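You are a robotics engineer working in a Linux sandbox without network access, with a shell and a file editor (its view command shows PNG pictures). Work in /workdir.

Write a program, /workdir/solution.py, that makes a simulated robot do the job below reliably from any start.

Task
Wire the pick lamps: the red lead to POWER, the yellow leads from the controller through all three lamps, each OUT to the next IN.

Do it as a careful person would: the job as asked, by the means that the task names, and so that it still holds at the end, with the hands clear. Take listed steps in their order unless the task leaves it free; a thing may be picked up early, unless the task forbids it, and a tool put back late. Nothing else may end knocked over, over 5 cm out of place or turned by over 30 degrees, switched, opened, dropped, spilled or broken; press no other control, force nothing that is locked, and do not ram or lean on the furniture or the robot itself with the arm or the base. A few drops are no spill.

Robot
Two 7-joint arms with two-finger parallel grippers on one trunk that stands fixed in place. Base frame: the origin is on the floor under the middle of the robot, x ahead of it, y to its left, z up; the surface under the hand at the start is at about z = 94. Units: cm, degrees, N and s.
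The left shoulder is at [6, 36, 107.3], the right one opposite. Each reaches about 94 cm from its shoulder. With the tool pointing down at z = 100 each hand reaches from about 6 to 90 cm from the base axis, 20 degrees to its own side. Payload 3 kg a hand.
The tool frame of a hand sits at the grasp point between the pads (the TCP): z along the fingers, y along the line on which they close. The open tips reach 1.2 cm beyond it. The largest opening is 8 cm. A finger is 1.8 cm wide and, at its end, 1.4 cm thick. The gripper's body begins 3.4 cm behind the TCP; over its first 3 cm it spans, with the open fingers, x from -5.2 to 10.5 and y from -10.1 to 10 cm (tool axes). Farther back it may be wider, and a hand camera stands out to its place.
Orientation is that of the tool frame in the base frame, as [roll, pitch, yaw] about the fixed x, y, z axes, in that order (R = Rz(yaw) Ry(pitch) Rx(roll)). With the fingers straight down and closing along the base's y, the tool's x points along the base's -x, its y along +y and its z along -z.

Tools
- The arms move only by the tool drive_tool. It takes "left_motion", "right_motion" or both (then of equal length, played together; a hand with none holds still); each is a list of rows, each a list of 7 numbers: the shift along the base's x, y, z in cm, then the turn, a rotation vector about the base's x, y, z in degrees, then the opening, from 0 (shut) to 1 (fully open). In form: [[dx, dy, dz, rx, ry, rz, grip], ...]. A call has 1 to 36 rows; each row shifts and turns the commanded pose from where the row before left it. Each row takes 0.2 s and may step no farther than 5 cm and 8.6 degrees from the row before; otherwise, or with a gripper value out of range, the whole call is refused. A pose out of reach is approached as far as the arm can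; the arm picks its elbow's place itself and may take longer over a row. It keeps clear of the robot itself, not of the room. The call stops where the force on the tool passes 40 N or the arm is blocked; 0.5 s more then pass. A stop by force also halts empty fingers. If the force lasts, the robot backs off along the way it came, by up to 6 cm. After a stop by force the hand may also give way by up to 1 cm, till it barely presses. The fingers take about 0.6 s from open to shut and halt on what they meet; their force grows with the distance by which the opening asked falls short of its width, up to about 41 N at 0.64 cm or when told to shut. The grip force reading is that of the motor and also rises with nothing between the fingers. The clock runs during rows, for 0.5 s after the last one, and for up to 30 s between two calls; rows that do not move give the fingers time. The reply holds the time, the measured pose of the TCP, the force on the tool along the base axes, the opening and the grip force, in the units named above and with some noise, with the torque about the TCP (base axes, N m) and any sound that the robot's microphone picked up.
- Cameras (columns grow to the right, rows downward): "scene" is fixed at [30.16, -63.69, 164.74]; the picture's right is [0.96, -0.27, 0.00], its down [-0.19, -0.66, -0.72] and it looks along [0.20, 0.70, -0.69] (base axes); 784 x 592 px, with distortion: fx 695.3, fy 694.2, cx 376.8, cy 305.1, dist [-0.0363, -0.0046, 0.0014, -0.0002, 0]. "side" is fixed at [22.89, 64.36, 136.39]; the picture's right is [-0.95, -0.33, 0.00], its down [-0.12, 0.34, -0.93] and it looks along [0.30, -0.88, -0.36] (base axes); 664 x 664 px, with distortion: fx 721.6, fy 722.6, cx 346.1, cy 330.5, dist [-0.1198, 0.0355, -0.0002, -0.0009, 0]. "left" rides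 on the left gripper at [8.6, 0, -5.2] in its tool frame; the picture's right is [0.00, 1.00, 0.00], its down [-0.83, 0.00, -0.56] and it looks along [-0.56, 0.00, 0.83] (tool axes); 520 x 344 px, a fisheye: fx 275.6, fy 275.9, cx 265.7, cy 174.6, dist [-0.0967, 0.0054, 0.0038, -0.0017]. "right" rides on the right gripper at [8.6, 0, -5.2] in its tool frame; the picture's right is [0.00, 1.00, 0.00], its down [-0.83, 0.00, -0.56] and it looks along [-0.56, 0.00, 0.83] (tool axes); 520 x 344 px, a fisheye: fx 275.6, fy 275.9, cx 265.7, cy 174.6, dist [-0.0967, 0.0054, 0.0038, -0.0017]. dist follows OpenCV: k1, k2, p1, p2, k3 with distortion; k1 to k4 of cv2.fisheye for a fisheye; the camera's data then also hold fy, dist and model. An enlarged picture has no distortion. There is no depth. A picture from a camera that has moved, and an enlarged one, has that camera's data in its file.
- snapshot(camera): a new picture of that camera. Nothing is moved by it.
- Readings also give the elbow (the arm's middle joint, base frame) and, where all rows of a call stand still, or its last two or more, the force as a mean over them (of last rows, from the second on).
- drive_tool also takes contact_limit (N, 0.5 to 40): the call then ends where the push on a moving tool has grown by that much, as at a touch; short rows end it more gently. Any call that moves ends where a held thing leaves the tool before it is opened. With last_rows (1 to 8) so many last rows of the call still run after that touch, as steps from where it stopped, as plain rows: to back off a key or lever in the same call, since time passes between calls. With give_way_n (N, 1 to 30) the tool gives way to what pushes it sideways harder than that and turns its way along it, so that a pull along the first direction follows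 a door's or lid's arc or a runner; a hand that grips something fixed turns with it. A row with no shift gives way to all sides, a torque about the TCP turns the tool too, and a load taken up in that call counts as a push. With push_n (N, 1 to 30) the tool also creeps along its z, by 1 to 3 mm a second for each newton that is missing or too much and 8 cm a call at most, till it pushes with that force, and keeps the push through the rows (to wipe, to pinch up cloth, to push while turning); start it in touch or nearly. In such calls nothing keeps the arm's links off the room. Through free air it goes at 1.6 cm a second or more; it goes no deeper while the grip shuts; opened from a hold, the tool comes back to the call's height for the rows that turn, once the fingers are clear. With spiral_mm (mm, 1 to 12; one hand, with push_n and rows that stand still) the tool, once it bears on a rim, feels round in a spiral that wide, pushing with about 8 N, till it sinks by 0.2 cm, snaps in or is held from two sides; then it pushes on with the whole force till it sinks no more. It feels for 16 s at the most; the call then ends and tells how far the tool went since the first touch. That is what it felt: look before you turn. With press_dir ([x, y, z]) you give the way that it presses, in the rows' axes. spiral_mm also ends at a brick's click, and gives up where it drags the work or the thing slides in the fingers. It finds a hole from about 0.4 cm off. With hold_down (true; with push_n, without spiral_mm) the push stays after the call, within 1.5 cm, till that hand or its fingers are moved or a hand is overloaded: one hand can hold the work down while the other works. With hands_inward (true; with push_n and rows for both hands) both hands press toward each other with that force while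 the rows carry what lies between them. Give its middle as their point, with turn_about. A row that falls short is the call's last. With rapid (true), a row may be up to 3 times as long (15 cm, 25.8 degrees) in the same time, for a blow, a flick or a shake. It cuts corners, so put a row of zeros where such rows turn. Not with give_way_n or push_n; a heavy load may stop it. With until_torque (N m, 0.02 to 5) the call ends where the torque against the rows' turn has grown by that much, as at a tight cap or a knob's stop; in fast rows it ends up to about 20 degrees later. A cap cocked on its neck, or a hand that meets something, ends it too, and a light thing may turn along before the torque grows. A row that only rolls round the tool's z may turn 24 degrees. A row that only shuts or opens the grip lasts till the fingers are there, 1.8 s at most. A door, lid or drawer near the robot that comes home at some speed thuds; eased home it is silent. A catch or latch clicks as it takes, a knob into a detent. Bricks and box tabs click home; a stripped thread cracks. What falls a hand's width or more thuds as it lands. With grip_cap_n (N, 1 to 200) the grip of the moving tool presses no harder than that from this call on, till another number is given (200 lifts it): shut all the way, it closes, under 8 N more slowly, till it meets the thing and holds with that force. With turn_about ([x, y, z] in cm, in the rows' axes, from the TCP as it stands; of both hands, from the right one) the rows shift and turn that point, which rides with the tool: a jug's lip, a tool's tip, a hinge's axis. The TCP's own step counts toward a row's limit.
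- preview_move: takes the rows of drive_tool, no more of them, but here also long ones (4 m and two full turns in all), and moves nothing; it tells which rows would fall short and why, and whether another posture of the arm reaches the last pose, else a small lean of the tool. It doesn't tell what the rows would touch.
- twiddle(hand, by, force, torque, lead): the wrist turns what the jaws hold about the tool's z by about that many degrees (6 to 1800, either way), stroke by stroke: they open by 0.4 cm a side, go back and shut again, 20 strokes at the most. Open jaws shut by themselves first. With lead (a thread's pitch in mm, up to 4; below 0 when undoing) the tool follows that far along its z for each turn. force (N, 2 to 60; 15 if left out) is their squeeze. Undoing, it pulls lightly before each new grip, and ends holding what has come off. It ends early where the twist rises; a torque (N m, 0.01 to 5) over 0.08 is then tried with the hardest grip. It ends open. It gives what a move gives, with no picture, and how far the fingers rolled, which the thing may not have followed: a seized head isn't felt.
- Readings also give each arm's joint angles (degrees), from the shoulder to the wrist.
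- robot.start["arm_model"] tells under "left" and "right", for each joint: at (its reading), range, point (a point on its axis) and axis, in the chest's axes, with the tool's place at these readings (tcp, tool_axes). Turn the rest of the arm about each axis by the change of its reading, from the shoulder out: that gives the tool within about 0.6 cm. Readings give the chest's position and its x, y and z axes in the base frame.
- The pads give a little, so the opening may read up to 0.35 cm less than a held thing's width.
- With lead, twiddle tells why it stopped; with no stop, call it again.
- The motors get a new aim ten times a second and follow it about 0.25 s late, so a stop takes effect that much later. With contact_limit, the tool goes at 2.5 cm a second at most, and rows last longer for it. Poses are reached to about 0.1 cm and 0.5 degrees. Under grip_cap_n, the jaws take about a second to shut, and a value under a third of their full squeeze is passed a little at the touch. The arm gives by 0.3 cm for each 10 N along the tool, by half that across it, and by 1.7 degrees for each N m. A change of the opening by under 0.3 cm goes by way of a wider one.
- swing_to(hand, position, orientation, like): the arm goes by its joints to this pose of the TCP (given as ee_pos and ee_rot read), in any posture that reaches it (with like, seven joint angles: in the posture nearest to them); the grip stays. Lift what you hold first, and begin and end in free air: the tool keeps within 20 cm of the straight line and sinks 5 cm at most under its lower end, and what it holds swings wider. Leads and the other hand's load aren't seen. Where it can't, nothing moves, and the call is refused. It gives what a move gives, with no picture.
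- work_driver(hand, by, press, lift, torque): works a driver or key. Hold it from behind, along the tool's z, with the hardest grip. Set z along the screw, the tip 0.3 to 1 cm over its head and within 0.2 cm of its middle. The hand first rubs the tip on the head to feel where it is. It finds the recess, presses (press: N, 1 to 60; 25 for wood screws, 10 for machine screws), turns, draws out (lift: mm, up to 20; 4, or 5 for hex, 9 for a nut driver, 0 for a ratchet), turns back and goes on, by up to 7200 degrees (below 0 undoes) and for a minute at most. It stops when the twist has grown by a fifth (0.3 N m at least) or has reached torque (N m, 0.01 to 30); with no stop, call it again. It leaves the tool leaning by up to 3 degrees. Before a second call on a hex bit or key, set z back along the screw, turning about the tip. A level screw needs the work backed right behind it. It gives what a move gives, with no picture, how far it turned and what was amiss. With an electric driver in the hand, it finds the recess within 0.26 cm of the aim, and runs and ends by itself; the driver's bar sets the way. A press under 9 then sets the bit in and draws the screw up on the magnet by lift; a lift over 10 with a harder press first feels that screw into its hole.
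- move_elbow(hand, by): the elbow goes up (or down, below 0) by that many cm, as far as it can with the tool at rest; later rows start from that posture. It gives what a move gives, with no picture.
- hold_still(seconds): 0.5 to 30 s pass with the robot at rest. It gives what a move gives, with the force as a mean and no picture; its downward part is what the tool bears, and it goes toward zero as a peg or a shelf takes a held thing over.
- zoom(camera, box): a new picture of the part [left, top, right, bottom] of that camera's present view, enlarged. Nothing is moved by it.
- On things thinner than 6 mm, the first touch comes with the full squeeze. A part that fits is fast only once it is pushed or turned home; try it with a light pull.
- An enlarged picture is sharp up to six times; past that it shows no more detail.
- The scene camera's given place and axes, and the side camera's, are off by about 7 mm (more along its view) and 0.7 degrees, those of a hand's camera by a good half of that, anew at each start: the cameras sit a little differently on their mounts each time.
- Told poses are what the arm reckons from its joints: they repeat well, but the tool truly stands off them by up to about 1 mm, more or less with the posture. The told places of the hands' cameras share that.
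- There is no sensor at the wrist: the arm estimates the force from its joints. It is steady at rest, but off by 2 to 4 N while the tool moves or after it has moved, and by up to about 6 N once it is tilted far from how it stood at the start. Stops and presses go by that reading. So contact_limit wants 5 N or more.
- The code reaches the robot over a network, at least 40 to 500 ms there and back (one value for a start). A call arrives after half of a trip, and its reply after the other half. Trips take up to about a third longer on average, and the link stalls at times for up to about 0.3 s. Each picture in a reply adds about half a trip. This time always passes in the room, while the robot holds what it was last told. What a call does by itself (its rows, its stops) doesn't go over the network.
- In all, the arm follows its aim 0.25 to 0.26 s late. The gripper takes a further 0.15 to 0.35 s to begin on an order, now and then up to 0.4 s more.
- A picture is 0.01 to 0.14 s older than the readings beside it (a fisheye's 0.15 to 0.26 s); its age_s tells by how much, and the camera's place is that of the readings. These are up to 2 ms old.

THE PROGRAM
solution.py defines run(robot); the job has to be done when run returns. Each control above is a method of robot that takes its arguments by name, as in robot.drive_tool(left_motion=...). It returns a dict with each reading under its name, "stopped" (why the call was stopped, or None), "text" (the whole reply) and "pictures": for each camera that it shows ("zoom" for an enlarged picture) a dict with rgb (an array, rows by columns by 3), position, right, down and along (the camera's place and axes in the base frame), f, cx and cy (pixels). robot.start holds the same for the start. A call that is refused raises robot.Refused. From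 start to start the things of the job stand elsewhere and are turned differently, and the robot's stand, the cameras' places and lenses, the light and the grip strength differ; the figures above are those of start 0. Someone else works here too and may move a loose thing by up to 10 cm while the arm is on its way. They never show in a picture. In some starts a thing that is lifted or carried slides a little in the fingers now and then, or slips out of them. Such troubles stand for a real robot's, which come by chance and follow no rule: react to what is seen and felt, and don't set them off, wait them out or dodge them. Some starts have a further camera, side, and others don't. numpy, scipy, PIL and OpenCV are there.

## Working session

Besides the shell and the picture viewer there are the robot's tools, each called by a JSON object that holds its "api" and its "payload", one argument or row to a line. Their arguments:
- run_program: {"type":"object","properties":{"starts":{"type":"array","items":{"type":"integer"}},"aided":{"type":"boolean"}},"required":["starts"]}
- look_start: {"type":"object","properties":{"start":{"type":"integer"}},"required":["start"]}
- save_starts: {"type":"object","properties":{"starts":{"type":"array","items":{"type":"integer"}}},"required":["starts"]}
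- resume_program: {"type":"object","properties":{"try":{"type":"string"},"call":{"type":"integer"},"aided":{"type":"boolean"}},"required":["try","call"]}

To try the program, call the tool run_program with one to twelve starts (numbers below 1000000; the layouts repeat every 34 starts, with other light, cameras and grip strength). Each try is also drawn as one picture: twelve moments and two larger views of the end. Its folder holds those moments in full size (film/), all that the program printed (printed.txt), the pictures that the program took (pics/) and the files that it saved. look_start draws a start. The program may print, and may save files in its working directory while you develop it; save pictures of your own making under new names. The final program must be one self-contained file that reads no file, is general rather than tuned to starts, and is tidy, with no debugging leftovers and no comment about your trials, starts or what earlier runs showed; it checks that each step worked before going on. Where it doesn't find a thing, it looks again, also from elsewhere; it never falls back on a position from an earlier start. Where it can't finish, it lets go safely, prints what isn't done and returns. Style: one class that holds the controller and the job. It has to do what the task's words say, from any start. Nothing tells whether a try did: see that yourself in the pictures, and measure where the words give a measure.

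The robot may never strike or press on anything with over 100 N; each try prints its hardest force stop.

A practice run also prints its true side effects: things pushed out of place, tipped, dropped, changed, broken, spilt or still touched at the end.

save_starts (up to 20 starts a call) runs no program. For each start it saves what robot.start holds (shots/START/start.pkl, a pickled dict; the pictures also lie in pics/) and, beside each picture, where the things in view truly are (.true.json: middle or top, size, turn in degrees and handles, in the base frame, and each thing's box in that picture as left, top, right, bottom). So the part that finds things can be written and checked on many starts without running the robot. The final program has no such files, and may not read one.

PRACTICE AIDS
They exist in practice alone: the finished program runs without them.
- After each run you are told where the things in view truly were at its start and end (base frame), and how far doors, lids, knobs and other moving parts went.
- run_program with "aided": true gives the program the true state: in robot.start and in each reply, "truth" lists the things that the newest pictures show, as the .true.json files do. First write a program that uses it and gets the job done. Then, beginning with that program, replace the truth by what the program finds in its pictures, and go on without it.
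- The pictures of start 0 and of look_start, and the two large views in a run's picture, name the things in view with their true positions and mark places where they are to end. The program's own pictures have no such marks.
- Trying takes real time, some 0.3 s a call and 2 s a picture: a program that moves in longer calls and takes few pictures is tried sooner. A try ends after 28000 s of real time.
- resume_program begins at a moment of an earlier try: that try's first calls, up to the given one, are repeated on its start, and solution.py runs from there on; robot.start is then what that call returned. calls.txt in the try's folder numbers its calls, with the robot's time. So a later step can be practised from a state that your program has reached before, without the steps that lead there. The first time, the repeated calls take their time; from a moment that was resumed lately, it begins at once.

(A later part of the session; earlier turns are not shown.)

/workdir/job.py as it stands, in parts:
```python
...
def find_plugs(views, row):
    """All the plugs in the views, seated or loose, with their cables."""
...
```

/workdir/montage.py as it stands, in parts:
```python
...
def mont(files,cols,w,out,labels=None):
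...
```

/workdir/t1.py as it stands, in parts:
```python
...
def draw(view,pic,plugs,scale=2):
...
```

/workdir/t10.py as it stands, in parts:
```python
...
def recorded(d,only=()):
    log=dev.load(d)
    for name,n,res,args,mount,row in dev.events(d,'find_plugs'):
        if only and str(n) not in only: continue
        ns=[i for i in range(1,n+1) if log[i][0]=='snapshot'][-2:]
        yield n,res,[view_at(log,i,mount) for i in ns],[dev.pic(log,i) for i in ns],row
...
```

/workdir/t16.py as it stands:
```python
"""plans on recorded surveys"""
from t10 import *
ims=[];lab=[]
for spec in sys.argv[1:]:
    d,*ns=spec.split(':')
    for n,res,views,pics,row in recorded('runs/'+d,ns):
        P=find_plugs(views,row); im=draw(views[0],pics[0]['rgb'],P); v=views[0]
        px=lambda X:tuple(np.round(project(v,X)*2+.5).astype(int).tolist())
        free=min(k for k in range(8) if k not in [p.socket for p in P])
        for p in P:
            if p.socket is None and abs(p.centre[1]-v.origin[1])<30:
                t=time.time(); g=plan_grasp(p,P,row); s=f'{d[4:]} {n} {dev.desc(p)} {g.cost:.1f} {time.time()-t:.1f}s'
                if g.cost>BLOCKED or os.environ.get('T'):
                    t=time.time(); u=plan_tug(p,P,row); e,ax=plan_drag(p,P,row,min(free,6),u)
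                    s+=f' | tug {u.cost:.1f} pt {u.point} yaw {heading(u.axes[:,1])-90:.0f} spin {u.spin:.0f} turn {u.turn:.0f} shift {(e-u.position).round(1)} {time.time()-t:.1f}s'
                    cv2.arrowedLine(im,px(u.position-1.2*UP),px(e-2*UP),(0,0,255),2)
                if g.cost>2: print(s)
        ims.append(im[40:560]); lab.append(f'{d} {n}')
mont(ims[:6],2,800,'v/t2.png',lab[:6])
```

{"api": "run_program", "payload": {
  "starts": [393,146,463,498,533,568,603,638,673,708,743,778]
}}

```text
start 393: the program ran to its end; ended at 366 s after 212 calls; force stops 1, the hardest at 40 N; side effects: none; picture: runs/016_start393/film.png
truly, at the start (base frame, cm): red lead middle [56.5, 26.1, 94.4]; red plug middle [62.0, 20.9, 94.8], turned -91.0 degrees; yellow lead middle [55.7, 14.3, 94.3]; yellow plug middle [64.4, 17.5, 94.8], turned -95.0 degrees; yellow plug middle [63.7, 9.5, 94.8], turned -95.0 degrees; yellow lead middle [53.4, -2.6, 94.3]; yellow plug middle [61.7, 1.5, 94.8], turned -90.0 degrees; yellow plug middle [61.8, -6.5, 94.8], turned -90.0 degrees; yellow lead middle [44.2, -4.0, 94.3]; yellow plug middle [52.6, -0.3, 94.8], turned -91.0 degrees; yellow plug middle [52.4, -8.3, 94.8], turned -91.0 degrees; terminal power switch middle [73.0, -34.0, 115.8], turned to 30.0 degrees (shut -30.0, open 30.0); next order key middle [73.4, -42.5, 116.2], slid to -0.0 (shut 0.0, open 0.3); dish lid middle [86.0, -15.8, 111.6], turned -90.0 degrees; pumpkin slice middle [85.8, -15.6, 108.5], turned -90.0 degrees; long dish middle [86.0, -15.6, 108.7], turned -90.0 degrees
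truly, at the end (base frame, cm): red lead middle [59.1, 24.5, 95.1]; red plug middle [67.8, 21.2, 97.6], turned -90.0 degrees; yellow lead middle [59.5, 11.3, 96.5]; yellow plug middle [67.8, 14.7, 97.6], turned -89.0 degrees; yellow plug middle [67.8, 7.9, 97.6], turned -90.0 degrees; yellow lead middle [59.5, -2.6, 96.5]; yellow plug middle [67.8, 1.4, 97.6], turned -89.0 degrees; yellow plug middle [67.7, -5.5, 97.6], turned -87.0 degrees; yellow lead middle [59.6, -14.6, 96.7]; yellow plug middle [67.8, -11.8, 97.6], turned -90.0 degrees; yellow plug middle [67.7, -18.7, 97.6], turned -90.0 degrees; next order key middle [73.4, -42.5, 116.2], slid to -0.0 (shut 0.0, open 0.3); terminal power switch middle [73.0, -34.0, 115.8], turned to 30.0 degrees (shut -30.0, open 30.0); cancel key middle [73.4, -49.0, 116.2], slid to -0.0 (shut 0.0, open 0.3)
truly, parts that move: terminal power switch turns from -30 (shut) to 30 (open) degrees: 30 at the start, 30 to 30 on the way, 30 at the end; next order key slides from 0 (shut) to 3 (open) mm: -0 at the start, -0 to -0 on the way, -0 at the end; cancel key slides from 0 (shut) to 3 (open) mm: -0 at the start, -0 to -0 on the way, -0 at the end; top tool drawer unit drawer slides from 0 (shut) to 480 (open) mm: 0 at the start, 0 to 0 on the way, 0 at the end; second tool drawer unit drawer slides from 0 (shut) to 480 (open) mm: 0 at the start, 0 to 0 on the way, 0 at the end
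TUG 5 True | TUG 5 True | TUG 5 True | The pick lamps are wired. | wall 882 calls 212

start 146: the program ran to its end; ended at 393 s after 206 calls; force stops 0; side effects: none; picture: runs/016_start146/film.png
truly, at the start (base frame, cm): red lead middle [52.2, 15.4, 94.4]; red plug middle [58.7, 10.9, 94.8], turned -88.0 degrees; yellow lead middle [45.7, 3.9, 94.3]; yellow plug middle [54.3, 7.4, 94.8], turned -93.0 degrees; yellow plug middle [53.8, -0.6, 94.8], turned -93.0 degrees; yellow lead middle [51.2, -14.8, 94.3]; yellow plug middle [59.2, -10.2, 94.8], turned -86.0 degrees; yellow plug middle [59.8, -18.2, 94.8], turned -86.0 degrees; yellow lead middle [49.8, -32.5, 94.3]; yellow plug middle [56.5, -26.0, 94.8], turned -72.0 degrees; yellow plug middle [59.0, -33.6, 94.8], turned -72.0 degrees; terminal power switch middle [68.0, -44.0, 115.8], turned to 30.0 degrees (shut -30.0, open 30.0); dish lid middle [81.0, -25.8, 111.6], turned -90.0 degrees; next order key middle [68.5, -52.5, 116.2], slid to -0.0 (shut 0.0, open 0.3); pumpkin slice middle [80.8, -25.6, 108.5], turned -90.0 degrees; long dish middle [81.0, -25.6, 108.7], turned -90.0 degrees
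truly, at the end (base frame, cm): red lead middle [54.1, 14.5, 95.1]; red plug middle [62.8, 11.2, 97.6], turned -89.0 degrees; yellow lead middle [54.5, 1.3, 96.5]; yellow plug middle [62.8, 4.8, 97.6], turned -90.0 degrees; yellow plug middle [62.8, -2.1, 97.6], turned -90.0 degrees; yellow lead middle [54.5, -11.8, 96.5]; yellow plug middle [62.8, -8.4, 97.6], turned -91.0 degrees; yellow plug middle [62.8, -15.4, 97.6], turned -90.0 degrees; yellow lead middle [54.5, -25.2, 96.6]; yellow plug middle [62.8, -21.8, 97.6], turned -90.0 degrees; yellow plug middle [62.8, -28.7, 97.6], turned -90.0 degrees; terminal power switch middle [68.0, -44.0, 115.8], turned to 30.0 degrees (shut -30.0, open 30.0); next order key middle [68.5, -52.5, 116.2], slid to -0.0 (shut 0.0, open 0.3); cancel key middle [68.5, -59.0, 116.2], slid to -0.0 (shut 0.0, open 0.3)
truly, parts that move: terminal power switch turns from -30 (shut) to 30 (open) degrees: 30 at the start, 30 to 30 on the way, 30 at the end; next order key slides from 0 (shut) to 3 (open) mm: -0 at the start, -0 to -0 on the way, -0 at the end; cancel key slides from 0 (shut) to 3 (open) mm: -0 at the start, -0 to -0 on the way, -0 at the end; top tool drawer unit drawer slides from 0 (shut) to 480 (open) mm: 0 at the start, 0 to 0 on the way, 0 at the end; second tool drawer unit drawer slides from 0 (shut) to 480 (open) mm: 0 at the start, 0 to 0 on the way, 0 at the end
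there is no room for the fingers. | TUG 1 True | PRESS 3 0.26 True | The pick lamps are wired. | wall 899 calls 206

start 463: the program ran to its end; ended at 332 s after 180 calls; force stops 0; side effects: none; picture: runs/016_start463/film.png
truly, at the start (base frame, cm): red lead middle [46.6, 16.1, 94.4]; red plug middle [52.1, 10.8, 94.8], turned -92.0 degrees; yellow lead middle [44.7, -1.1, 94.3]; yellow plug middle [50.0, 6.4, 94.8], turned -60.0 degrees; yellow plug middle [53.9, -0.5, 94.8], turned -60.0 degrees; yellow lead middle [46.2, -14.1, 94.3]; yellow plug middle [54.0, -9.2, 94.8], turned -83.0 degrees; yellow plug middle [54.9, -17.1, 94.8], turned -83.0 degrees; yellow lead middle [39.3, -27.4, 94.3]; yellow plug middle [46.5, -21.5, 94.8], turned -76.0 degrees; yellow plug middle [48.4, -29.3, 94.8], turned -76.0 degrees; terminal power switch middle [63.0, -44.0, 115.8], turned to 30.0 degrees (shut -30.0, open 30.0); next order key middle [63.5, -52.5, 116.2], slid to -0.0 (shut 0.0, open 0.3); cancel key middle [63.5, -59.0, 116.2], slid to -0.0 (shut 0.0, open 0.3); firm tofu block middle [76.0, -55.0, 127.7], turned -90.0 degrees; long dish middle [76.0, -55.0, 127.8], turned -90.0 degrees
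truly, at the end (base frame, cm): red lead middle [49.1, 14.5, 95.2]; red plug middle [57.8, 11.2, 97.6], turned -90.0 degrees; yellow lead middle [49.5, 1.4, 96.6]; yellow plug middle [57.8, 4.8, 97.6], turned -90.0 degrees; yellow plug middle [57.8, -2.1, 97.6], turned -90.0 degrees; yellow lead middle [49.5, -11.9, 96.5]; yellow plug middle [57.8, -8.5, 97.6], turned -90.0 degrees; yellow plug middle [57.8, -15.4, 97.6], turned -90.0 degrees; yellow lead middle [49.5, -25.2, 96.5]; yellow plug middle [57.8, -21.8, 97.6], turned -90.0 degrees; yellow plug middle [57.8, -28.7, 97.6], turned -90.0 degrees; terminal power switch middle [63.0, -44.0, 115.8], turned to 30.0 degrees (shut -30.0, open 30.0); next order key middle [63.5, -52.5, 116.2], slid to -0.0 (shut 0.0, open 0.3); cancel key middle [63.5, -59.0, 116.2], slid to -0.0 (shut 0.0, open 0.3); long dish middle [76.0, -55.0, 127.8], turned -90.0 degrees; firm tofu block middle [76.0, -55.0, 127.7], turned -90.0 degrees
truly, parts that move: terminal power switch turns from -30 (shut) to 30 (open) degrees: 30 at the start, 30 to 30 on the way, 30 at the end; next order key slides from 0 (shut) to 3 (open) mm: -0 at the start, -0 to -0 on the way, -0 at the end; cancel key slides from 0 (shut) to 3 (open) mm: -0 at the start, -0 to -0 on the way, -0 at the end; top tool drawer unit drawer slides from 0 (shut) to 480 (open) mm: 0 at the start, 0 to 0 on the way, 0 at the end; second tool drawer unit drawer slides from 0 (shut) to 480 (open) mm: 0 at the start, 0 to 0 on the way, 0 at the end
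The pick lamps are wired. | wall 784 calls 180

start 498: the program ran to its end; ended at 597 s after 287 calls; force stops 0; side effects: none; picture: runs/016_start498/film.png
truly, at the start (base frame, cm): red lead middle [46.4, 26.1, 94.4]; red plug middle [51.8, 21.0, 94.8], turned -90.0 degrees; yellow lead middle [42.5, 15.7, 94.3]; yellow plug middle [51.6, 16.9, 94.8], turned -108.0 degrees; yellow plug middle [49.2, 9.3, 94.8], turned -108.0 degrees; yellow lead middle [42.6, -6.8, 94.5]; yellow plug middle [48.2, 0.8, 94.8], turned -62.0 degrees; yellow plug middle [51.7, -6.5, 94.8], turned -60.0 degrees; yellow lead middle [43.4, -14.3, 94.5]; yellow plug middle [52.2, -14.4, 94.9], turned -117.0 degrees; yellow plug middle [50.3, -19.8, 94.8], turned -102.0 degrees; terminal power switch middle [63.0, -34.0, 115.8], turned to 30.0 degrees (shut -30.0, open 30.0); next order key middle [63.4, -42.5, 116.2], slid to -0.0 (shut 0.0, open 0.3); dish lid middle [76.0, -15.8, 111.6], turned -90.0 degrees; cancel key middle [63.4, -49.0, 116.2], slid to -0.0 (shut 0.0, open 0.3); pumpkin slice middle [75.8, -15.6, 108.5], turned -90.0 degrees
truly, at the end (base frame, cm): red lead middle [49.1, 24.5, 95.2]; red plug middle [57.8, 21.2, 97.6], turned -90.0 degrees; yellow lead middle [49.5, 11.3, 96.6]; yellow plug middle [57.8, 14.8, 97.6], turned -90.0 degrees; yellow plug middle [57.8, 7.9, 97.6], turned -89.0 degrees; yellow lead middle [49.6, -3.1, 97.0]; yellow plug middle [57.8, 1.5, 97.6], turned -90.0 degrees; yellow plug middle [57.7, -5.5, 97.6], turned -88.0 degrees; yellow lead middle [50.9, -17.1, 96.8]; yellow plug middle [57.8, -11.8, 97.6], turned -91.0 degrees; yellow plug middle [57.8, -18.7, 97.6], turned -90.0 degrees;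 next order key middle [63.4, -42.5, 116.2], slid to -0.0 (shut 0.0, open 0.3); terminal power switch middle [63.0, -34.0, 115.8], turned to 30.0 degrees (shut -30.0, open 30.0); cancel key middle [63.4, -49.0, 116.2], slid to -0.0 (shut 0.0, open 0.3); long dish middle [76.0, -45.0, 127.8], turned -90.0 degrees; dish lid middle [76.0, -45.2, 130.7], turned -90.0 degrees
truly, parts that move: terminal power switch turns from -30 (shut) to 30 (open) degrees: 30 at the start, 30 to 30 on the way, 30 at the end; next order key slides from 0 (shut) to 3 (open) mm: -0 at the start, -0 to -0 on the way, -0 at the end; cancel key slides from 0 (shut) to 3 (open) mm: -0 at the start, -0 to -0 on the way, -0 at the end; top tool drawer unit drawer slides from 0 (shut) to 480 (open) mm: 0 at the start, 0 to 0 on the way, 0 at the end; second tool drawer unit drawer slides from 0 (shut) to 480 (open) mm: 0 at the start, 0 to 0 on the way, 0 at the end
UNPLUG 4 True | TUG 5 True | the jaws did not close on the cable. | TUG 5 False | the next plug is not to be seen. | TUG 5 True | PRESS 6 0.27 True | TUG 5 True | The pick lamps are wired. | wall 1248 calls 287

start 533: the program ran to its end; ended at 341 s after 188 calls; force stops 0; side effects: none; picture: runs/016_start533/film.png
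truly, at the start (base frame, cm): red lead middle [51.4, 11.1, 94.4]; red plug middle [56.8, 6.0, 94.8], turned -90.0 degrees; yellow lead middle [48.5, 0.0, 94.3]; yellow plug middle [57.4, 2.5, 94.8], turned -100.0 degrees; yellow plug middle [56.1, -5.4, 94.8], turned -100.0 degrees; yellow lead middle [45.0, -18.2, 94.3]; yellow plug middle [53.3, -15.0, 94.8], turned -89.0 degrees; yellow plug middle [53.4, -23.0, 94.8], turned -89.0 degrees; yellow lead middle [36.8, -26.8, 94.2]; yellow plug middle [45.3, -23.1, 94.8], turned -92.0 degrees; yellow plug middle [44.9, -31.1, 94.8], turned -92.0 degrees; terminal power switch middle [68.0, -49.0, 115.8], turned to 30.0 degrees (shut -30.0, open 30.0); dish lid middle [81.0, -30.8, 111.6], turned -90.0 degrees; next order key middle [68.5, -57.5, 116.2], slid to -0.0 (shut 0.0, open 0.3); pumpkin slice middle [80.8, -30.6, 108.5], turned -90.0 degrees; long dish middle [81.0, -30.6, 108.7], turned -90.0 degrees
truly, at the end (base frame, cm): red lead middle [54.1, 9.6, 95.2]; red plug middle [62.8, 6.2, 97.6], turned -90.0 degrees; yellow lead middle [54.5, -3.6, 96.5]; yellow plug middle [62.8, -0.2, 97.6], turned -90.0 degrees; yellow plug middle [62.8, -7.1, 97.6], turned -90.0 degrees; yellow lead middle [54.5, -16.1, 96.6]; yellow plug middle [62.8, -13.5, 97.6], turned -90.0 degrees; yellow plug middle [62.8, -20.4, 97.6], turned -90.0 degrees; yellow lead middle [54.5, -30.2, 96.5]; yellow plug middle [62.8, -26.8, 97.6], turned -90.0 degrees; yellow plug middle [62.8, -33.7, 97.6], turned -90.0 degrees; terminal power switch middle [68.0, -49.0, 115.8], turned to 30.0 degrees (shut -30.0, open 30.0); next order key middle [68.5, -57.5, 116.2], slid to -0.0 (shut 0.0, open 0.3); cancel key middle [68.5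, -64.0, 116.2], slid to -0.0 (shut 0.0, open 0.3)
truly, parts that move: terminal power switch turns from -30 (shut) to 30 (open) degrees: 30 at the start, 30 to 30 on the way, 30 at the end; next order key slides from 0 (shut) to 3 (open) mm: -0 at the start, -0 to -0 on the way, -0 at the end; cancel key slides from 0 (shut) to 3 (open) mm: -0 at the start, -0 to -0 on the way, -0 at the end; top tool drawer unit drawer slides from 0 (shut) to 480 (open) mm: 0 at the start, 0 to 0 on the way, 0 at the end; second tool drawer unit drawer slides from 0 (shut) to 480 (open) mm: 0 at the start, 0 to 0 on the way, 0 at the end
TUG 0 True | The pick lamps are wired. | wall 843 calls 188

start 568: the program ran to its end; ended at 386 s after 199 calls; force stops 0; side effects: none; picture: runs/016_start568/film.png
truly, at the start (base frame, cm): red lead middle [61.7, 31.0, 94.4]; red plug middle [67.4, 26.0, 94.8], turned -91.0 degrees; yellow lead middle [53.0, 19.0, 94.3]; yellow plug middle [62.1, 21.0, 94.8], turned -104.0 degrees; yellow plug middle [60.2, 13.2, 94.8], turned -104.0 degrees; yellow lead middle [60.1, 2.1, 94.3]; yellow plug middle [68.0, 7.0, 94.8], turned -84.0 degrees; yellow plug middle [68.9, -1.0, 94.8], turned -84.0 degrees; yellow lead middle [54.5, -18.4, 94.3]; yellow plug middle [58.6, -10.1, 94.8], turned -52.0 degrees; yellow plug middle [63.5, -16.4, 94.8], turned -52.0 degrees; terminal power switch middle [78.0, -29.0, 115.8], turned to 30.0 degrees (shut -30.0, open 30.0); next order key middle [78.4, -37.5, 116.2], slid to -0.0 (shut 0.0, open 0.3); cancel key middle [78.4, -44.0, 116.2], slid to -0.0 (shut 0.0, open 0.3); dish lid middle [91.0, -10.8, 111.6], turned -90.0 degrees; long dish middle [91.0, -40.0, 127.8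], turned -90.0 degrees
truly, at the end (base frame, cm): red lead middle [64.1, 29.5, 95.1]; red plug middle [72.8, 26.2, 97.6], turned -90.0 degrees; yellow lead middle [64.5, 16.5, 96.4]; yellow plug middle [72.8, 19.8, 97.5], turned -90.0 degrees; yellow plug middle [72.8, 12.9, 97.6], turned -91.0 degrees; yellow lead middle [64.5, 3.0, 96.5]; yellow plug middle [72.8, 6.5, 97.6], turned -90.0 degrees; yellow plug middle [72.8, -0.4, 97.6], turned -89.0 degrees; yellow lead middle [64.5, -10.3, 96.5]; yellow plug middle [72.8, -6.9, 97.6], turned -89.0 degrees; yellow plug middle [72.8, -13.7, 97.6], turned -90.0 degrees; cancel key middle [78.4, -44.0, 116.2], slid to -0.0 (shut 0.0, open 0.3); next order key middle [78.4, -37.5, 116.2], slid to -0.0 (shut 0.0, open 0.3); terminal power switch middle [78.0, -29.0, 115.8], turned to 30.0 degrees (shut -30.0, open 30.0)
truly, parts that move: terminal power switch turns from -30 (shut) to 30 (open) degrees: 30 at the start, 30 to 30 on the way, 30 at the end; next order key slides from 0 (shut) to 3 (open) mm: -0 at the start, -0 to -0 on the way, -0 at the end; cancel key slides from 0 (shut) to 3 (open) mm: -0 at the start, -0 to -0 on the way, -0 at the end; top tool drawer unit drawer slides from 0 (shut) to 480 (open) mm: 0 at the start, 0 to 0 on the way, 0 at the end; second tool drawer unit drawer slides from 0 (shut) to 480 (open) mm: 0 at the start, 0 to 0 on the way, 0 at the end
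PRESS 2 0.2 True | The pick lamps are wired. | wall 864 calls 199

start 603: the program ran to its end; ended at 367 s after 221 calls; force stops 0; side effects: none; picture: runs/016_start603/film.png
truly, at the start (base frame, cm): red lead middle [62.5, 20.2, 94.4]; red plug middle [69.5, 15.8, 94.8], turned -90.0 degrees; yellow lead middle [53.0, 8.6, 94.3]; yellow plug middle [61.3, 12.7, 94.8], turned -89.0 degrees; yellow plug middle [61.4, 4.7, 94.8], turned -89.0 degrees; yellow lead middle [58.7, -7.7, 94.3]; yellow plug middle [67.3, -4.3, 94.8], turned -94.0 degrees; yellow plug middle [66.8, -12.2, 94.8], turned -94.0 degrees; yellow lead middle [52.6, -23.5, 94.3]; yellow plug middle [60.5, -18.8, 94.8], turned -85.0 degrees; yellow plug middle [61.3, -26.7, 94.8], turned -84.0 degrees; terminal power switch middle [78.0, -39.0, 115.8], turned to 30.0 degrees (shut -30.0, open 30.0)
truly, at the end (base frame, cm): red lead middle [64.1, 19.3, 95.1]; red plug middle [72.8, 16.2, 97.6], turned -91.0 degrees; yellow lead middle [64.5, 6.3, 96.7]; yellow plug middle [72.8, 9.8, 97.6], turned -90.0 degrees; yellow plug middle [72.7, 2.9, 97.6], turned -90.0 degrees; yellow lead middle [64.5, -6.9, 96.6]; yellow plug middle [72.8, -3.5, 97.6], turned -90.0 degrees; yellow plug middle [72.8, -10.4, 97.6], turned -90.0 degrees; yellow lead middle [64.5, -20.2, 96.5]; yellow plug middle [72.8, -16.8, 97.6], turned -90.0 degrees; yellow plug middle [72.8, -23.7, 97.6], turned -90.0 degrees; terminal power switch middle [78.0, -39.0, 115.8], turned to 30.0 degrees (shut -30.0, open 30.0); next order key middle [78.5, -47.5, 116.2], slid to -0.0 (shut 0.0, open 0.3); cancel key middle [78.5, -54.0, 116.2], slid to -0.0 (shut 0.0, open 0.3)
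truly, parts that move: terminal power switch turns from -30 (shut) to 30 (open) degrees: 30 at the start, 30 to 30 on the way, 30 at the end; next order key slides from 0 (shut) to 3 (open) mm: -0 at the start, -0 to -0 on the way, -0 at the end; cancel key slides from 0 (shut) to 3 (open) mm: -0 at the start, -0 to -0 on the way, -0 at the end; top tool drawer unit drawer slides from 0 (shut) to 480 (open) mm: 0 at the start, 0 to 0 on the way, 0 at the end; second tool drawer unit drawer slides from 0 (shut) to 480 (open) mm: 0 at the start, 0 to 0 on the way, 0 at the end
the plug did not go home. | TUG 1 True | TUG 1 True | TUG 1 True | The pick lamps are wired. | wall 925 calls 221

start 638: the program ran to its end; ended at 305 s after 189 calls; force stops 0; side effects: none; picture: runs/016_start638/film.png
truly, at the start (base frame, cm): red lead middle [55.9, 31.3, 94.4]; red plug middle [60.4, 25.7, 94.8], turned -90.0 degrees; yellow lead middle [56.2, 18.4, 94.3]; yellow plug middle [64.5, 22.4, 94.8], turned -90.0 degrees; yellow plug middle [64.5, 14.4, 94.8], turned -90.0 degrees; yellow lead middle [51.1, 3.3, 94.3]; yellow plug middle [60.2, 5.0, 94.8], turned -105.0 degrees; yellow plug middle [58.0, -2.8, 94.8], turned -105.0 degrees; yellow lead middle [57.7, -15.5, 94.3]; yellow plug middle [66.5, -12.6, 94.8], turned -98.0 degrees; yellow plug middle [65.4, -20.6, 94.8], turned -98.0 degrees; terminal power switch middle [73.0, -29.0, 115.8], turned to 30.0 degrees (shut -30.0, open 30.0); next order key middle [73.4, -37.5, 116.2], slid to -0.0 (shut 0.0, open 0.3); dish lid middle [86.0, -10.8, 111.6], turned -90.0 degrees; pumpkin slice middle [85.8, -10.6, 108.5], turned -90.0 degrees; long dish middle [86.0, -10.6, 108.7], turned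 -90.0 degrees
truly, at the end (base frame, cm): red lead middle [59.1, 29.7, 95.1]; red plug middle [67.8, 26.2, 97.6], turned -90.0 degrees; yellow lead middle [59.5, 16.3, 96.6]; yellow plug middle [67.8, 19.8, 97.6], turned -89.0 degrees; yellow plug middle [67.8, 12.9, 97.6], turned -90.0 degrees; yellow lead middle [59.5, 3.1, 96.6]; yellow plug middle [67.8, 6.5, 97.6], turned -90.0 degrees; yellow plug middle [67.8, -0.4, 97.6], turned -90.0 degrees; yellow lead middle [59.5, -10.2, 96.6]; yellow plug middle [67.8, -6.8, 97.6], turned -91.0 degrees; yellow plug middle [67.8, -13.7, 97.6], turned -90.0 degrees; cancel key middle [73.4, -44.0, 116.2], slid to -0.0 (shut 0.0, open 0.3); next order key middle [73.4, -37.5, 116.2], slid to -0.0 (shut 0.0, open 0.3); terminal power switch middle [73.0, -29.0, 115.8], turned to 30.0 degrees (shut -30.0, open 30.0)
truly, parts that move: terminal power switch turns from -30 (shut) to 30 (open) degrees: 30 at the start, 30 to 30 on the way, 30 at the end; next order key slides from 0 (shut) to 3 (open) mm: -0 at the start, -0 to -0 on the way, -0 at the end; cancel key slides from 0 (shut) to 3 (open) mm: -0 at the start, -0 to -0 on the way, -0 at the end; top tool drawer unit drawer slides from 0 (shut) to 480 (open) mm: 0 at the start, 0 to 0 on the way, 0 at the end; second tool drawer unit drawer slides from 0 (shut) to 480 (open) mm: 0 at the start, 0 to 0 on the way, 0 at the end
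The pick lamps are wired. | wall 747 calls 189

start 673: the program ran to its end; ended at 342 s after 191 calls; force stops 0; side effects: none; picture: runs/016_start673/film.png
truly, at the start (base frame, cm): red lead middle [57.3, 30.4, 94.4]; red plug middle [64.1, 25.8, 94.8], turned -91.0 degrees; yellow lead middle [51.5, 15.3, 94.3]; yellow plug middle [58.7, 21.0, 94.8], turned -77.0 degrees; yellow plug middle [60.5, 13.2, 94.8], turned -77.0 degrees; yellow lead middle [53.3, -0.9, 94.3]; yellow plug middle [59.4, 6.0, 94.8], turned -67.0 degrees; yellow plug middle [62.5, -1.4, 94.8], turned -67.0 degrees; yellow lead middle [47.9, -15.6, 94.3]; yellow plug middle [52.9, -7.9, 94.8], turned -58.0 degrees; yellow plug middle [57.1, -14.7, 94.8], turned -58.0 degrees; terminal power switch middle [73.0, -29.0, 115.8], turned to 30.0 degrees (shut -30.0, open 30.0); dish lid middle [86.0, -10.8, 111.6], turned -90.0 degrees; pumpkin slice middle [85.8, -10.6, 108.5], turned -90.0 degrees; next order key middle [73.5, -37.5, 116.2], slid to -0.0 (shut 0.0, open 0.3); long dish middle [86.0, -10.6, 108.7], turned -90.0 degrees
truly, at the end (base frame, cm): red lead middle [59.1, 29.4, 95.1]; red plug middle [67.8, 26.2, 97.6], turned -90.0 degrees; yellow lead middle [59.5, 16.4, 96.6]; yellow plug middle [67.8, 19.8, 97.6], turned -90.0 degrees; yellow plug middle [67.8, 12.9, 97.6], turned -90.0 degrees; yellow lead middle [59.5, 3.0, 96.7]; yellow plug middle [67.8, 6.5, 97.6], turned -90.0 degrees; yellow plug middle [67.8, -0.4, 97.6], turned -90.0 degrees; yellow lead middle [59.5, -10.2, 96.6]; yellow plug middle [67.8, -6.8, 97.6], turned -90.0 degrees; yellow plug middle [67.8, -13.7, 97.6], turned -90.0 degrees; cancel key middle [73.5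, -44.0, 116.2], slid to -0.0 (shut 0.0, open 0.3); next order key middle [73.5, -37.5, 116.2], slid to -0.0 (shut 0.0, open 0.3); terminal power switch middle [73.0, -29.0, 115.8], turned to 30.0 degrees (shut -30.0, open 30.0)
truly, parts that move: terminal power switch turns from -30 (shut) to 30 (open) degrees: 30 at the start, 30 to 30 on the way, 30 at the end; next order key slides from 0 (shut) to 3 (open) mm: -0 at the start, -0 to -0 on the way, -0 at the end; cancel key slides from 0 (shut) to 3 (open) mm: -0 at the start, -0 to -0 on the way, -0 at the end; top tool drawer unit drawer slides from 0 (shut) to 480 (open) mm: 0 at the start, 0 to 0 on the way, 0 at the end; second tool drawer unit drawer slides from 0 (shut) to 480 (open) mm: 0 at the start, 0 to 0 on the way, 0 at the end
The pick lamps are wired. | wall 823 calls 191

start 708: the program ran to its end; ended at 380 s after 179 calls; force stops 0; side effects: none; picture: runs/016_start708/film.png
truly, at the start (base frame, cm): red lead middle [61.3, 25.8, 94.4]; red plug middle [66.4, 20.8, 94.8], turned -84.0 degrees; yellow lead middle [55.7, 12.3, 94.3]; yellow plug middle [63.7, 16.9, 94.8], turned -86.0 degrees; yellow plug middle [64.3, 8.9, 94.8], turned -86.0 degrees; yellow lead middle [54.4, -1.0, 94.3]; yellow plug middle [63.4, 1.0, 94.8], turned -103.0 degrees; yellow plug middle [61.7, -6.8, 94.8], turned -103.0 degrees; yellow lead middle [57.9, -10.6, 94.3]; yellow plug middle [67.3, -11.9, 94.8], turned -126.0 degrees; yellow plug middle [62.6, -18.3, 94.8], turned -126.0 degrees; terminal power switch middle [78.0, -34.0, 115.8], turned to 30.0 degrees (shut -30.0, open 30.0); next order key middle [78.4, -42.5, 116.2], slid to -0.0 (shut 0.0, open 0.3); cancel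 key middle [78.4, -49.0, 116.2], slid to -0.0 (shut 0.0, open 0.3); dish lid middle [91.0, -15.8, 111.6], turned -90.0 degrees; pumpkin slice middle [90.8, -15.6, 108.5], turned -90.0 degrees
truly, at the end (base frame, cm): red lead middle [64.1, 24.8, 95.2]; red plug middle [72.8, 21.2, 97.6], turned -90.0 degrees; yellow lead middle [64.5, 11.4, 96.5]; yellow plug middle [72.8, 14.8, 97.6], turned -90.0 degrees; yellow plug middle [72.8, 7.9, 97.6], turned -90.0 degrees; yellow lead middle [64.5, -1.8, 96.6]; yellow plug middle [72.8, 1.5, 97.6], turned -90.0 degrees; yellow plug middle [72.8, -5.4, 97.6], turned -91.0 degrees; yellow lead middle [64.5, -15.8, 96.6]; yellow plug middle [72.8, -11.8, 97.6], turned -90.0 degrees; yellow plug middle [72.8, -18.7, 97.6], turned -90.0 degrees; next order key middle [78.4, -42.5, 116.2], slid to -0.0 (shut 0.0, open 0.3); terminal power switch middle [78.0, -34.0, 115.8], turned to 30.0 degrees (shut -30.0, open 30.0); cancel key middle [78.4, -49.0, 116.2], slid to -0.0 (shut 0.0, open 0.3)
truly, parts that move: terminal power switch turns from -30 (shut) to 30 (open) degrees: 30 at the start, 30 to 30 on the way, 30 at the end; next order key slides from 0 (shut) to 3 (open) mm: -0 at the start, -0 to -0 on the way, -0 at the end; cancel key slides from 0 (shut) to 3 (open) mm: -0 at the start, -0 to -0 on the way, -0 at the end; top tool drawer unit drawer slides from 0 (shut) to 480 (open) mm: 0 at the start, 0 to 0 on the way, 0 at the end; second tool drawer unit drawer slides from 0 (shut) to 480 (open) mm: 0 at the start, 0 to 0 on the way, 0 at the end
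The pick lamps are wired. | wall 870 calls 179

start 743: the program ran to its end; ended at 319 s after 180 calls; force stops 0; side effects: none; picture: runs/016_start743/film.png
truly, at the start (base frame, cm): red lead middle [46.4, 21.1, 94.4]; red plug middle [51.8, 16.0, 94.8], turned -90.0 degrees; yellow lead middle [44.0, 8.4, 94.3]; yellow plug middle [52.3, 12.7, 94.8], turned -89.0 degrees; yellow plug middle [52.5, 4.7, 94.8], turned -88.0 degrees; yellow lead middle [47.9, -9.1, 94.3]; yellow plug middle [55.8, -4.3, 94.8], turned -84.0 degrees; yellow plug middle [56.6, -12.2, 94.8], turned -84.0 degrees; yellow lead middle [43.9, -27.0, 94.3]; yellow plug middle [49.8, -19.9, 94.8], turned -65.0 degrees; yellow plug middle [53.1, -27.2, 94.8], turned -65.0 degrees; terminal power switch middle [63.0, -39.0, 115.8], turned to 30.0 degrees (shut -30.0, open 30.0); next order key middle [63.5, -47.5, 116.2], slid to -0.0 (shut 0.0, open 0.3); dish lid middle [76.0, -20.8, 111.6], turned -90.0 degrees; pumpkin slice middle [75.8, -20.6, 108.5], turned -90.0 degrees; long dish middle [76.0, -20.6, 108.7], turned -90.0 degrees
truly, at the end (base frame, cm): red lead middle [49.1, 19.6, 95.1]; red plug middle [57.8, 16.2, 97.6], turned -90.0 degrees; yellow lead middle [49.5, 6.3, 96.6]; yellow plug middle [57.8, 9.8, 97.6], turned -90.0 degrees; yellow plug middle [57.8, 2.9, 97.6], turned -90.0 degrees; yellow lead middle [49.5, -6.8, 96.6]; yellow plug middle [57.8, -3.5, 97.6], turned -91.0 degrees; yellow plug middle [57.8, -10.4, 97.6], turned -90.0 degrees; yellow lead middle [49.5, -20.2, 96.6]; yellow plug middle [57.8, -16.8, 97.6], turned -91.0 degrees; yellow plug middle [57.8, -23.7, 97.6], turned -90.0 degrees; terminal power switch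 middle [63.0, -39.0, 115.8], turned to 30.0 degrees (shut -30.0, open 30.0); next order key middle [63.5, -47.5, 116.2], slid to -0.0 (shut 0.0, open 0.3); cancel key middle [63.5, -54.0, 116.2], slid to -0.0 (shut 0.0, open 0.3); long dish middle [76.0, -50.0, 127.8], turned -90.0 degrees; firm tofu block middle [76.0, -50.0, 127.7], turned -90.0 degrees
truly, parts that move: terminal power switch turns from -30 (shut) to 30 (open) degrees: 30 at the start, 30 to 30 on the way, 30 at the end; next order key slides from 0 (shut) to 3 (open) mm: -0 at the start, -0 to -0 on the way, -0 at the end; cancel key slides from 0 (shut) to 3 (open) mm: -0 at the start, -0 to -0 on the way, -0 at the end; top tool drawer unit drawer slides from 0 (shut) to 480 (open) mm: 0 at the start, 0 to 0 on the way, 0 at the end; second tool drawer unit drawer slides from 0 (shut) to 480 (open) mm: 0 at the start, 0 to 0 on the way, 0 at the end
The pick lamps are wired. | wall 768 calls 180

start 778: the program ran to its end; ended at 406 s after 223 calls; force stops 0; side effects: none; picture: runs/016_start778/film.png
truly, at the start (base frame, cm): red lead middle [56.2, 16.3, 94.4]; red plug middle [61.1, 10.7, 94.8], turned -95.0 degrees; yellow lead middle [52.0, 5.1, 94.3]; yellow plug middle [61.1, 6.7, 94.8], turned -105.0 degrees; yellow plug middle [59.0, -1.0, 94.8], turned -105.0 degrees; yellow lead middle [58.0, -12.1, 94.3]; yellow plug middle [66.9, -9.6, 94.8], turned -101.0 degrees; yellow plug middle [65.5, -17.5, 94.8], turned -100.0 degrees; yellow lead middle [50.1, -15.5, 94.4]; yellow plug middle [58.3, -11.2, 94.8], turned -88.0 degrees; yellow plug middle [58.6, -19.3, 94.8], turned -88.0 degrees; terminal power switch middle [73.0, -44.0, 115.8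], turned to 30.0 degrees (shut -30.0, open 30.0)
truly, at the end (base frame, cm): red lead middle [59.1, 14.4, 95.2]; red plug middle [67.8, 11.2, 97.6], turned -90.0 degrees; yellow lead middle [59.5, 1.4, 96.6]; yellow plug middle [67.8, 4.8, 97.6], turned -90.0 degrees; yellow plug middle [67.8, -2.1, 97.6], turned -90.0 degrees; yellow lead middle [59.5, -12.5, 96.2]; yellow plug middle [67.8, -8.5, 97.6], turned -89.0 degrees; yellow plug middle [67.7, -15.4, 97.5], turned -90.0 degrees; yellow lead middle [59.5, -24.8, 96.5]; yellow plug middle [67.7, -21.8, 97.5], turned -91.0 degrees; yellow plug middle [67.8, -28.7, 97.6], turned -90.0 degrees; terminal power switch middle [73.0, -44.0, 115.8], turned to 30.0 degrees (shut -30.0, open 30.0); next order key middle [73.5, -52.5, 116.2], slid to -0.0 (shut 0.0, open 0.3); cancel key middle [73.5, -59.0, 116.2], slid to -0.0 (shut 0.0, open 0.3)
truly, parts that move: terminal power switch turns from -30 (shut) to 30 (open) degrees: 30 at the start, 30 to 30 on the way, 30 at the end; next order key slides from 0 (shut) to 3 (open) mm: -0 at the start, -0 to -0 on the way, -0 at the end; cancel key slides from 0 (shut) to 3 (open) mm: -0 at the start, -0 to -0 on the way, -0 at the end; top tool drawer unit drawer slides from 0 (shut) to 480 (open) mm: 0 at the start, 0 to 0 on the way, 0 at the end; second tool drawer unit drawer slides from 0 (shut) to 480 (open) mm: 0 at the start, 0 to 0 on the way, 0 at the end
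TUG 5 True | TUG 5 True | TUG 5 True | TUG 5 True | The pick lamps are wired. | wall 969 calls 223
```

```bash
cd /workdir; grep -n "STOP" runs/016_start393/log.txt | grep -v "STOP touch" | cut -c1-400; n=$(grep -n "STOP" runs/016_start393/log.txt | grep -v "STOP touch" | head -1 | cut -d: -f1); sed -n "$((n-16)),$((n+8))p" runs/016_start393/log.txt | grep -v "snapshot" | cut -c1-200; echo; grep -h "HOME" runs/016_*/log.txt | awk '{print $NF}' | sort -n | tr '\n' ' '
```

```text
264:#146 close_on r d[-0.01, -0.05, -3.58] {'contact_limit': 8}-> [54.3, -8.71, 95.45] [179.9, 12.1, -134.6] F[-0.1, -2.1, 0.1] op 2.43 t245.5 STOP stopped in row 8 (right hand): the force on the tool passed its limit at 40 N (the readings are from after the stop); the commanded pose is now the me
#139 let_go r d[-0.7, 0.0, 7.0] -> [66.24, -18.66, 105.62] [179.8, 26.9, 179.6] F[-0.9, -0.9, -1.2] op 2.83 t231.8
#140 survey r d[-9.93, -4.59, 14.38] -> [56.39, -23.23, 120.06] [180.0, -13.7, 179.9] F[1.2, 0.0, -0.2] op 2.83 t234.0
#142 survey r d[0.0, 15.98, -0.06] -> [56.41, -7.24, 119.94] [-179.9, -14.1, 179.7] F[0.5, -1.0, 0.4] op 2.83 t235.9
     P 0 r [67.87, 21.13, 97.6] ypr [0.2, 0.0, -0.1] s0.89 sock 0 gap 0.17
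     P 1 y [67.93, 14.65, 97.59] ypr [1.0, 0.1, 0.0] s0.87 sock 1 gap 0.08 mate 2 $5.5
     P 2 y [67.9, 7.79, 97.59] ypr [0.9, 0.4, 0.1] s0.88 sock 2 gap 0.07 mate 1 $5.5
     P 3 y [67.83, 1.38, 97.59] ypr [1.3, 0.4, 0.9] s0.88 sock 3 gap 0.11 mate 4 $4.7
     P 4 y [67.79, -5.56, 97.59] ypr [0.5, 0.2, 0.1] s0.88 sock 4 gap 0.11 mate 3 $4.7
     P 5 y [67.75, -18.83, 97.6] ypr [0.3, 0.1, 0.9] s0.82 sock 6 gap 0.08 mate 6 $1.9
     P 6 y [57.82, -1.99, 94.82] ypr [61.6, 0.1, -3.4] s0.87 mate 5 $1.9
     GRASP y [57.82, -1.99, 94.82] ypr [61.6, 0.1, -3.4] s0.87 -> cost 118.4 yaw 78 open 2.2 ahead 0.60 below 1.10
     TUG y [57.82, -1.99, 94.82] ypr [61.6, 0.1, -3.4] s0.87 -> cost 3.0 at [54.29, -8.7, 95.46] pt 10 yaw 45 spin -42 turn -62 open 2.4
#144 draw_out r d[-2.12, -1.46, -17.98] -> [54.32, -8.74, 101.97] [179.9, 12.0, -135.0] F[-0.3, -2.2, -0.4] op 2.43 t242.1 cpu 4.0
#145 close_on r d[-0.03, 0.04, -3.01] -> [54.3, -8.65, 99.04] [179.9, 12.1, -134.6] F[0.4, -2.2, 0.9] op 2.43 t243.0
#146 close_on r d[-0.01, -0.05, -3.58] {'contact_limit': 8}-> [54.3, -8.71, 95.45] [179.9, 12.1, -134.6] F[-0.1, -2.1, 0.1] op 2.43 t245.5 STOP stopped in row 8 (right hand): the force on the tool pas
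#147 close_on r d[0.0, 0.0, 0.0] -> [54.3, -8.71, 95.45] [179.9, 12.1, -134.6] F[0.6, -2.3, 0.2] op 0.34 t246.7
#148 draw_out r d[0.68, -3.93, 0.81] {'contact_limit': 7}-> [54.95, -12.61, 96.27] [180.0, 12.0, -176.5] F[-1.6, -1.2, -0.6] op 0.34 t249.1
#149 let_go r d[0.0, 0.0, 0.0] -> [55.0, -12.61, 96.27] [180.0, 12.0, -176.4] F[-1.6, -0.7, -0.6] op 2.44 t250.5
#150 let_go r d[-0.7, 0.0, 7.0] -> [54.3, -12.62, 103.21] [180.0, 12.0, -176.4] F[-0.6, -1.8, -1.8] op 2.44 t251.7
Trying TUG 5 True
#151 survey r d[2.09, 5.37, 16.79] -> [56.43, -7.31, 120.04] [180.0, -14.0, 179.3] F[0.4, -1.3, -1.6] op 2.44 t253.7
#153 survey r d[-0.12, -15.94, -0.04] -> [56.23, -23.21, 119.99] [179.9, -14.0, 180.0] F[0.1, -0.9, 0.8] op 2.44 t255.6

0.28 0.28 0.36 0.38 0.4 0.41 0.41 0.42 0.42 0.42 0.43 0.43 0.44 0.44 0.45 0.45 0.45 0.45 0.46 0.46 0.46 0.46 0.46 0.47 0.47 0.47 0.48 0.48 0.48 0.48 0.48 0.49 0.5 0.5 0.5 0.5 0.5 0.5 0.5 0.51 0.51 0.51 0.51 0.52 0.52 0.52 0.53 0.53 0.53 0.53 0.54 0.54 0.54 0.54 0.54 0.55 0.55 0.55 0.55 0.55 0.56 0.56 0.56 0.57 0.57 0.57 0.57 0.58 0.58 0.59 0.6 0.61 0.61 0.61 0.61 0.62 0.64 0.65 0.65 0.65 0.66 0.68 0.7 0.76 1.04 1.35 
```

```bash
cd /workdir && for s in 498 603 778; do echo == $s; awk '/^#/{n=$1} /TUG y|TUG r|Trying|HOME/{print n, $0}' runs/016_start$s/log.txt | cut -c1-170; done
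```

```text
== 498
#27      HOME True [-0.18, -0.0, 0.04] room 0.55
#48      HOME True [-0.16, 0.06, -0.01] room 0.68
#65      HOME True [-0.23, -0.01, 0.0] room 0.61
#97      HOME True [-0.61, 0.02, 0.11] room 0.5
#114      HOME True [-0.23, -0.02, 0.06] room 0.53
#138 Trying UNPLUG 4 True
#153      HOME True [-0.55, -0.05, 0.13] room 0.52
#174      HOME True [-0.84, 0.04, 0.14] room 0.65
#188      TUG y [57.65, -10.22, 94.89] ypr [-56.3, -0.9, -0.3] s0.71 -> cost 7.4 at [46.81, -12.99, 96.32] pt 32 yaw -46 spin 36 turn 56 open 2.4
#195 Trying TUG 5 True
#199      TUG y [55.76, -5.28, 95.19] ypr [29.7, 0.0, -1.0] s0.48 -> cost 4.3 at [48.04, -12.22, 95.46] pt 16 yaw 50 spin -10 turn -30 open 2.4
#205 Trying again: the jaws did not close on the cable.
#205 Trying TUG 5 False
#209 Trying again: the next plug is not to be seen.
#217      TUG y [55.59, -5.02, 95.03] ypr [12.1, 0.2, 0.8] s0.46 -> cost 4.8 at [49.39, -14.93, 96.07] pt 24 yaw -48 spin -12 turn -12 open 2.4
#224 Trying TUG 5 True
#236 Trying PRESS 6 0.27 True
#240      TUG y [32.74, -26.06, 94.78] ypr [172.5, -0.3, 1.0] s0.78 -> cost 4.8 at [46.7, -27.31, 95.89] pt 24 yaw 45 spin -105 turn -105 open 2.4
#247 Trying TUG 5 True
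#262      HOME True [-0.25, 0.01, 0.03] room 0.66
== 603
#29      HOME True [-0.64, -0.03, 0.1] room 0.5
#52      HOME False [-0.63, -0.05, 0.13] room 0.65
#52 Trying again: the plug did not go home.
#57      HOME True [-0.9, -0.13, 0.16] room 0.6
#63      TUG y [63.33, 14.32, 94.83] ypr [32.5, -0.4, -1.2] s0.60 -> cost 1.2 at [58.7, 10.77, 95.46] pt 6 yaw 47 spin -32 turn -32 open 2.4
#70 Trying TUG 1 True
#74      TUG y [68.67, 14.13, 94.81] ypr [31.9, -0.2, 2.0] s0.71 -> cost 0.8 at [64.6, 11.67, 95.46] pt 4 yaw 30 spin -32 turn -32 open 2.4
#81 Trying TUG 1 True
#85      TUG y [65.91, 14.06, 94.81] ypr [38.7, -0.3, 2.5] s0.74 -> cost 1.6 at [62.0, 11.16, 95.46] pt 4 yaw 32 spin -39 turn -39 open 1.6
#92 Trying TUG 1 True
#109      HOME True [-0.81, -0.05, 0.13] room 0.64
#141      HOME True [-0.18, -0.0, 0.05] room 0.7
#158      HOME True [-0.33, 0.03, 0.06] room 0.5
#179      HOME True [-0.41, -0.0, 0.08] room 0.54
#196      HOME True [-0.13, 0.03, 0.03] room 0.56
== 778
#27      HOME True [-0.44, 0.01, 0.04] room 0.41
#50      HOME True [-0.19, 0.03, 0.05] room 0.28
#67      HOME True [-0.42, 0.02, 0.04] room 0.55
#99      HOME True [-0.43, 0.01, 0.06] room 0.57
#116      HOME True [-0.52, 0.01, 0.07] room 0.57
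#137      HOME True [-0.22, -0.01, 0.01] room 0.45
#143      TUG y [57.8, -12.17, 94.81] ypr [61.0, 0.1, -3.0] s0.84 -> cost 3.0 at [54.02, -18.73, 95.46] pt 10 yaw 43 spin -41 turn -61 open 2.4
#150 Trying TUG 5 True
#154      TUG y [57.94, -13.08, 94.89] ypr [76.2, -2.0, -7.7] s0.91 -> cost 2.4 at [55.26, -20.12, 95.46] pt 10 yaw 55 spin -76 turn -76 open 2.4
#161 Trying TUG 5 True
#165      TUG y [60.8, -18.2, 94.79] ypr [55.5, -0.3, -0.6] s0.71 -> cost 0.9 at [58.47, -21.31, 95.46] pt 2 yaw 51 spin -56 turn -56 open 2.4
#172 Trying TUG 5 True
#176      TUG y [59.78, -17.72, 94.79] ypr [52.4, -0.1, 0.5] s0.62 -> cost 1.0 at [56.86, -21.5, 95.46] pt 4 yaw 52 spin -53 turn -53 open 2.4
#183 Trying TUG 5 True
#198      HOME True [-0.38, -0.01, 0.01] room 0.61
```

```bash
cd /workdir && python3 t16.py 016_start498:78:118:157:178:188:199 2>&1 | tail -12; grep -n "survey snapshot" runs/016_start498/log.txt | cut -d' ' -f1 | cut -d'#' -f2 | tr '\n' ' '; sed -n 1,40p t10.py
```

```text
start498 188 y [57.65, -10.22, 94.89] ypr [-56.3, -0.9, -0.3] s0.71 3331.8 0.6s | tug 7.4 pt 32 yaw -46 spin 36 turn 56 shift [ 6.1 -5.1  0.8] 0.4s
start498 199 y [55.76, -5.28, 95.19] ypr [29.7, 0.0, -1.0] s0.48 991.2 0.7s | tug 4.3 pt 16 yaw 50 spin -10 turn -30 shift [-0.7 -3.9  0.8] 0.4s
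14 16 31 33 35 37 52 54 69 71 84 86 101 103 118 120 122 124 126 128 140 142 157 159 161 163 178 180 182 184 186 188 197 199 207 209 211 213 215 217 226 228 238 240 249 251 266 268 271 273 275 277 280 282 284 286 """re-run find_plugs on recorded surveys: t10.py dir[,dir] [call numbers]"""
from t2 import *
from t3 import crop
def view_at(log,n,mount,mask=True):
    h=log[n][1]['camera']; q=next(log[k][2] for k in range(n,-1,-1) if log[k][0] not in('snapshot','zoom'))
    v=make_view(dev.pic(log,n))
    if os.environ.get('OLD') is None: v.origin=np.array(q[h+'_ee_pos'])+Rotation.from_euler('xyz',q[h+'_ee_rot'],degrees=True).apply([8.6,0,-5.2])
    v=remounted(v,mount)
    v.hand=(np.array(q[h+'_ee_pos']),Rotation.from_euler('xyz',q[h+'_ee_rot'],degrees=True).as_matrix(),q[h+'_opening'])
    return without_fingers(v) if mask else v
def recorded(d,only=()):
    log=dev.load(d)
    for name,n,res,args,mount,row in dev.events(d,'find_plugs'):
        if only and str(n) not in only: continue
        ns=[i for i in range(1,n+1) if log[i][0]=='snapshot'][-2:]
        yield n,res,[view_at(log,i,mount) for i in ns],[dev.pic(log,i) for i in ns],row
if __name__=='__main__':
  ims=[];lab=[]
  for d in sys.argv[1].split(','):
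    for n,res,views,pics,row in recorded(d,sys.argv[2:]):
        t=time.time(); P=find_plugs(views,row)
        print(d[5:],n,'t %.1f'%(time.time()-t),len(res),'->',len(P),' '.join(f"{p.socket}:{p.gap:.2f}/{p.support:.2f}" for p in P if p.socket is not None),'| loose',' '.join(f"{p.colour[0]}({p.centre[0]:.1f},{p.centre[1]:.1f},{p.centre[2]:.1f})/{p.support:.2f}" for p in P if p.socket is None))
        if os.environ.get('V'):
            for i,p in enumerate(P): print('   ',i,desc(p,P))
        if os.environ.get('C'):
            for k in os.environ['C'].split(','): ims+=[crop(v,q['rgb'],P[int(k)]) for v,q in zip(views,pics)]
        else: ims+=[draw(v,pp['rgb'],P)[40:600] for v,pp in zip(views,pics)]
  if os.environ.get('C'): mont(ims[:12],4,360,'v/t2.png',None)
  else: mont(ims[:6],2,800,'v/t2.png',None)
```

```bash
cd /workdir && cat > t17.py <<'E'
"""one view per recorded survey, with what the program found then and its plan"""
from t10 import *
ims=[];lab=[]
for spec in sys.argv[1:]:
    d,*ns=spec.split(':')
    for n,res,views,pics,row in recorded('runs/'+d,ns):
        P=find_plugs(views,row) if os.environ.get('NEW') else res
        loose=[p for p in P if p.socket is None] or P[-2:]
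        y=np.mean([p.centre[1] for p in sorted(loose,key=lambda p:-p.centre[1])[:2]])
        k=int(np.argmin([abs(v.origin[1]-y) for v in views]))
        im=draw(views[k],pics[k]['rgb'],P)
        ims.append(im[60:600,120:920]); lab.append(f'{d} {n}')
mont(ims[:12],3,600,'v/t2.png',lab[:12])
E
python3 t17.py 016_start498:86:103:120:128:142:159:178:188:199:217:228:240
```

```text
(no output)
```

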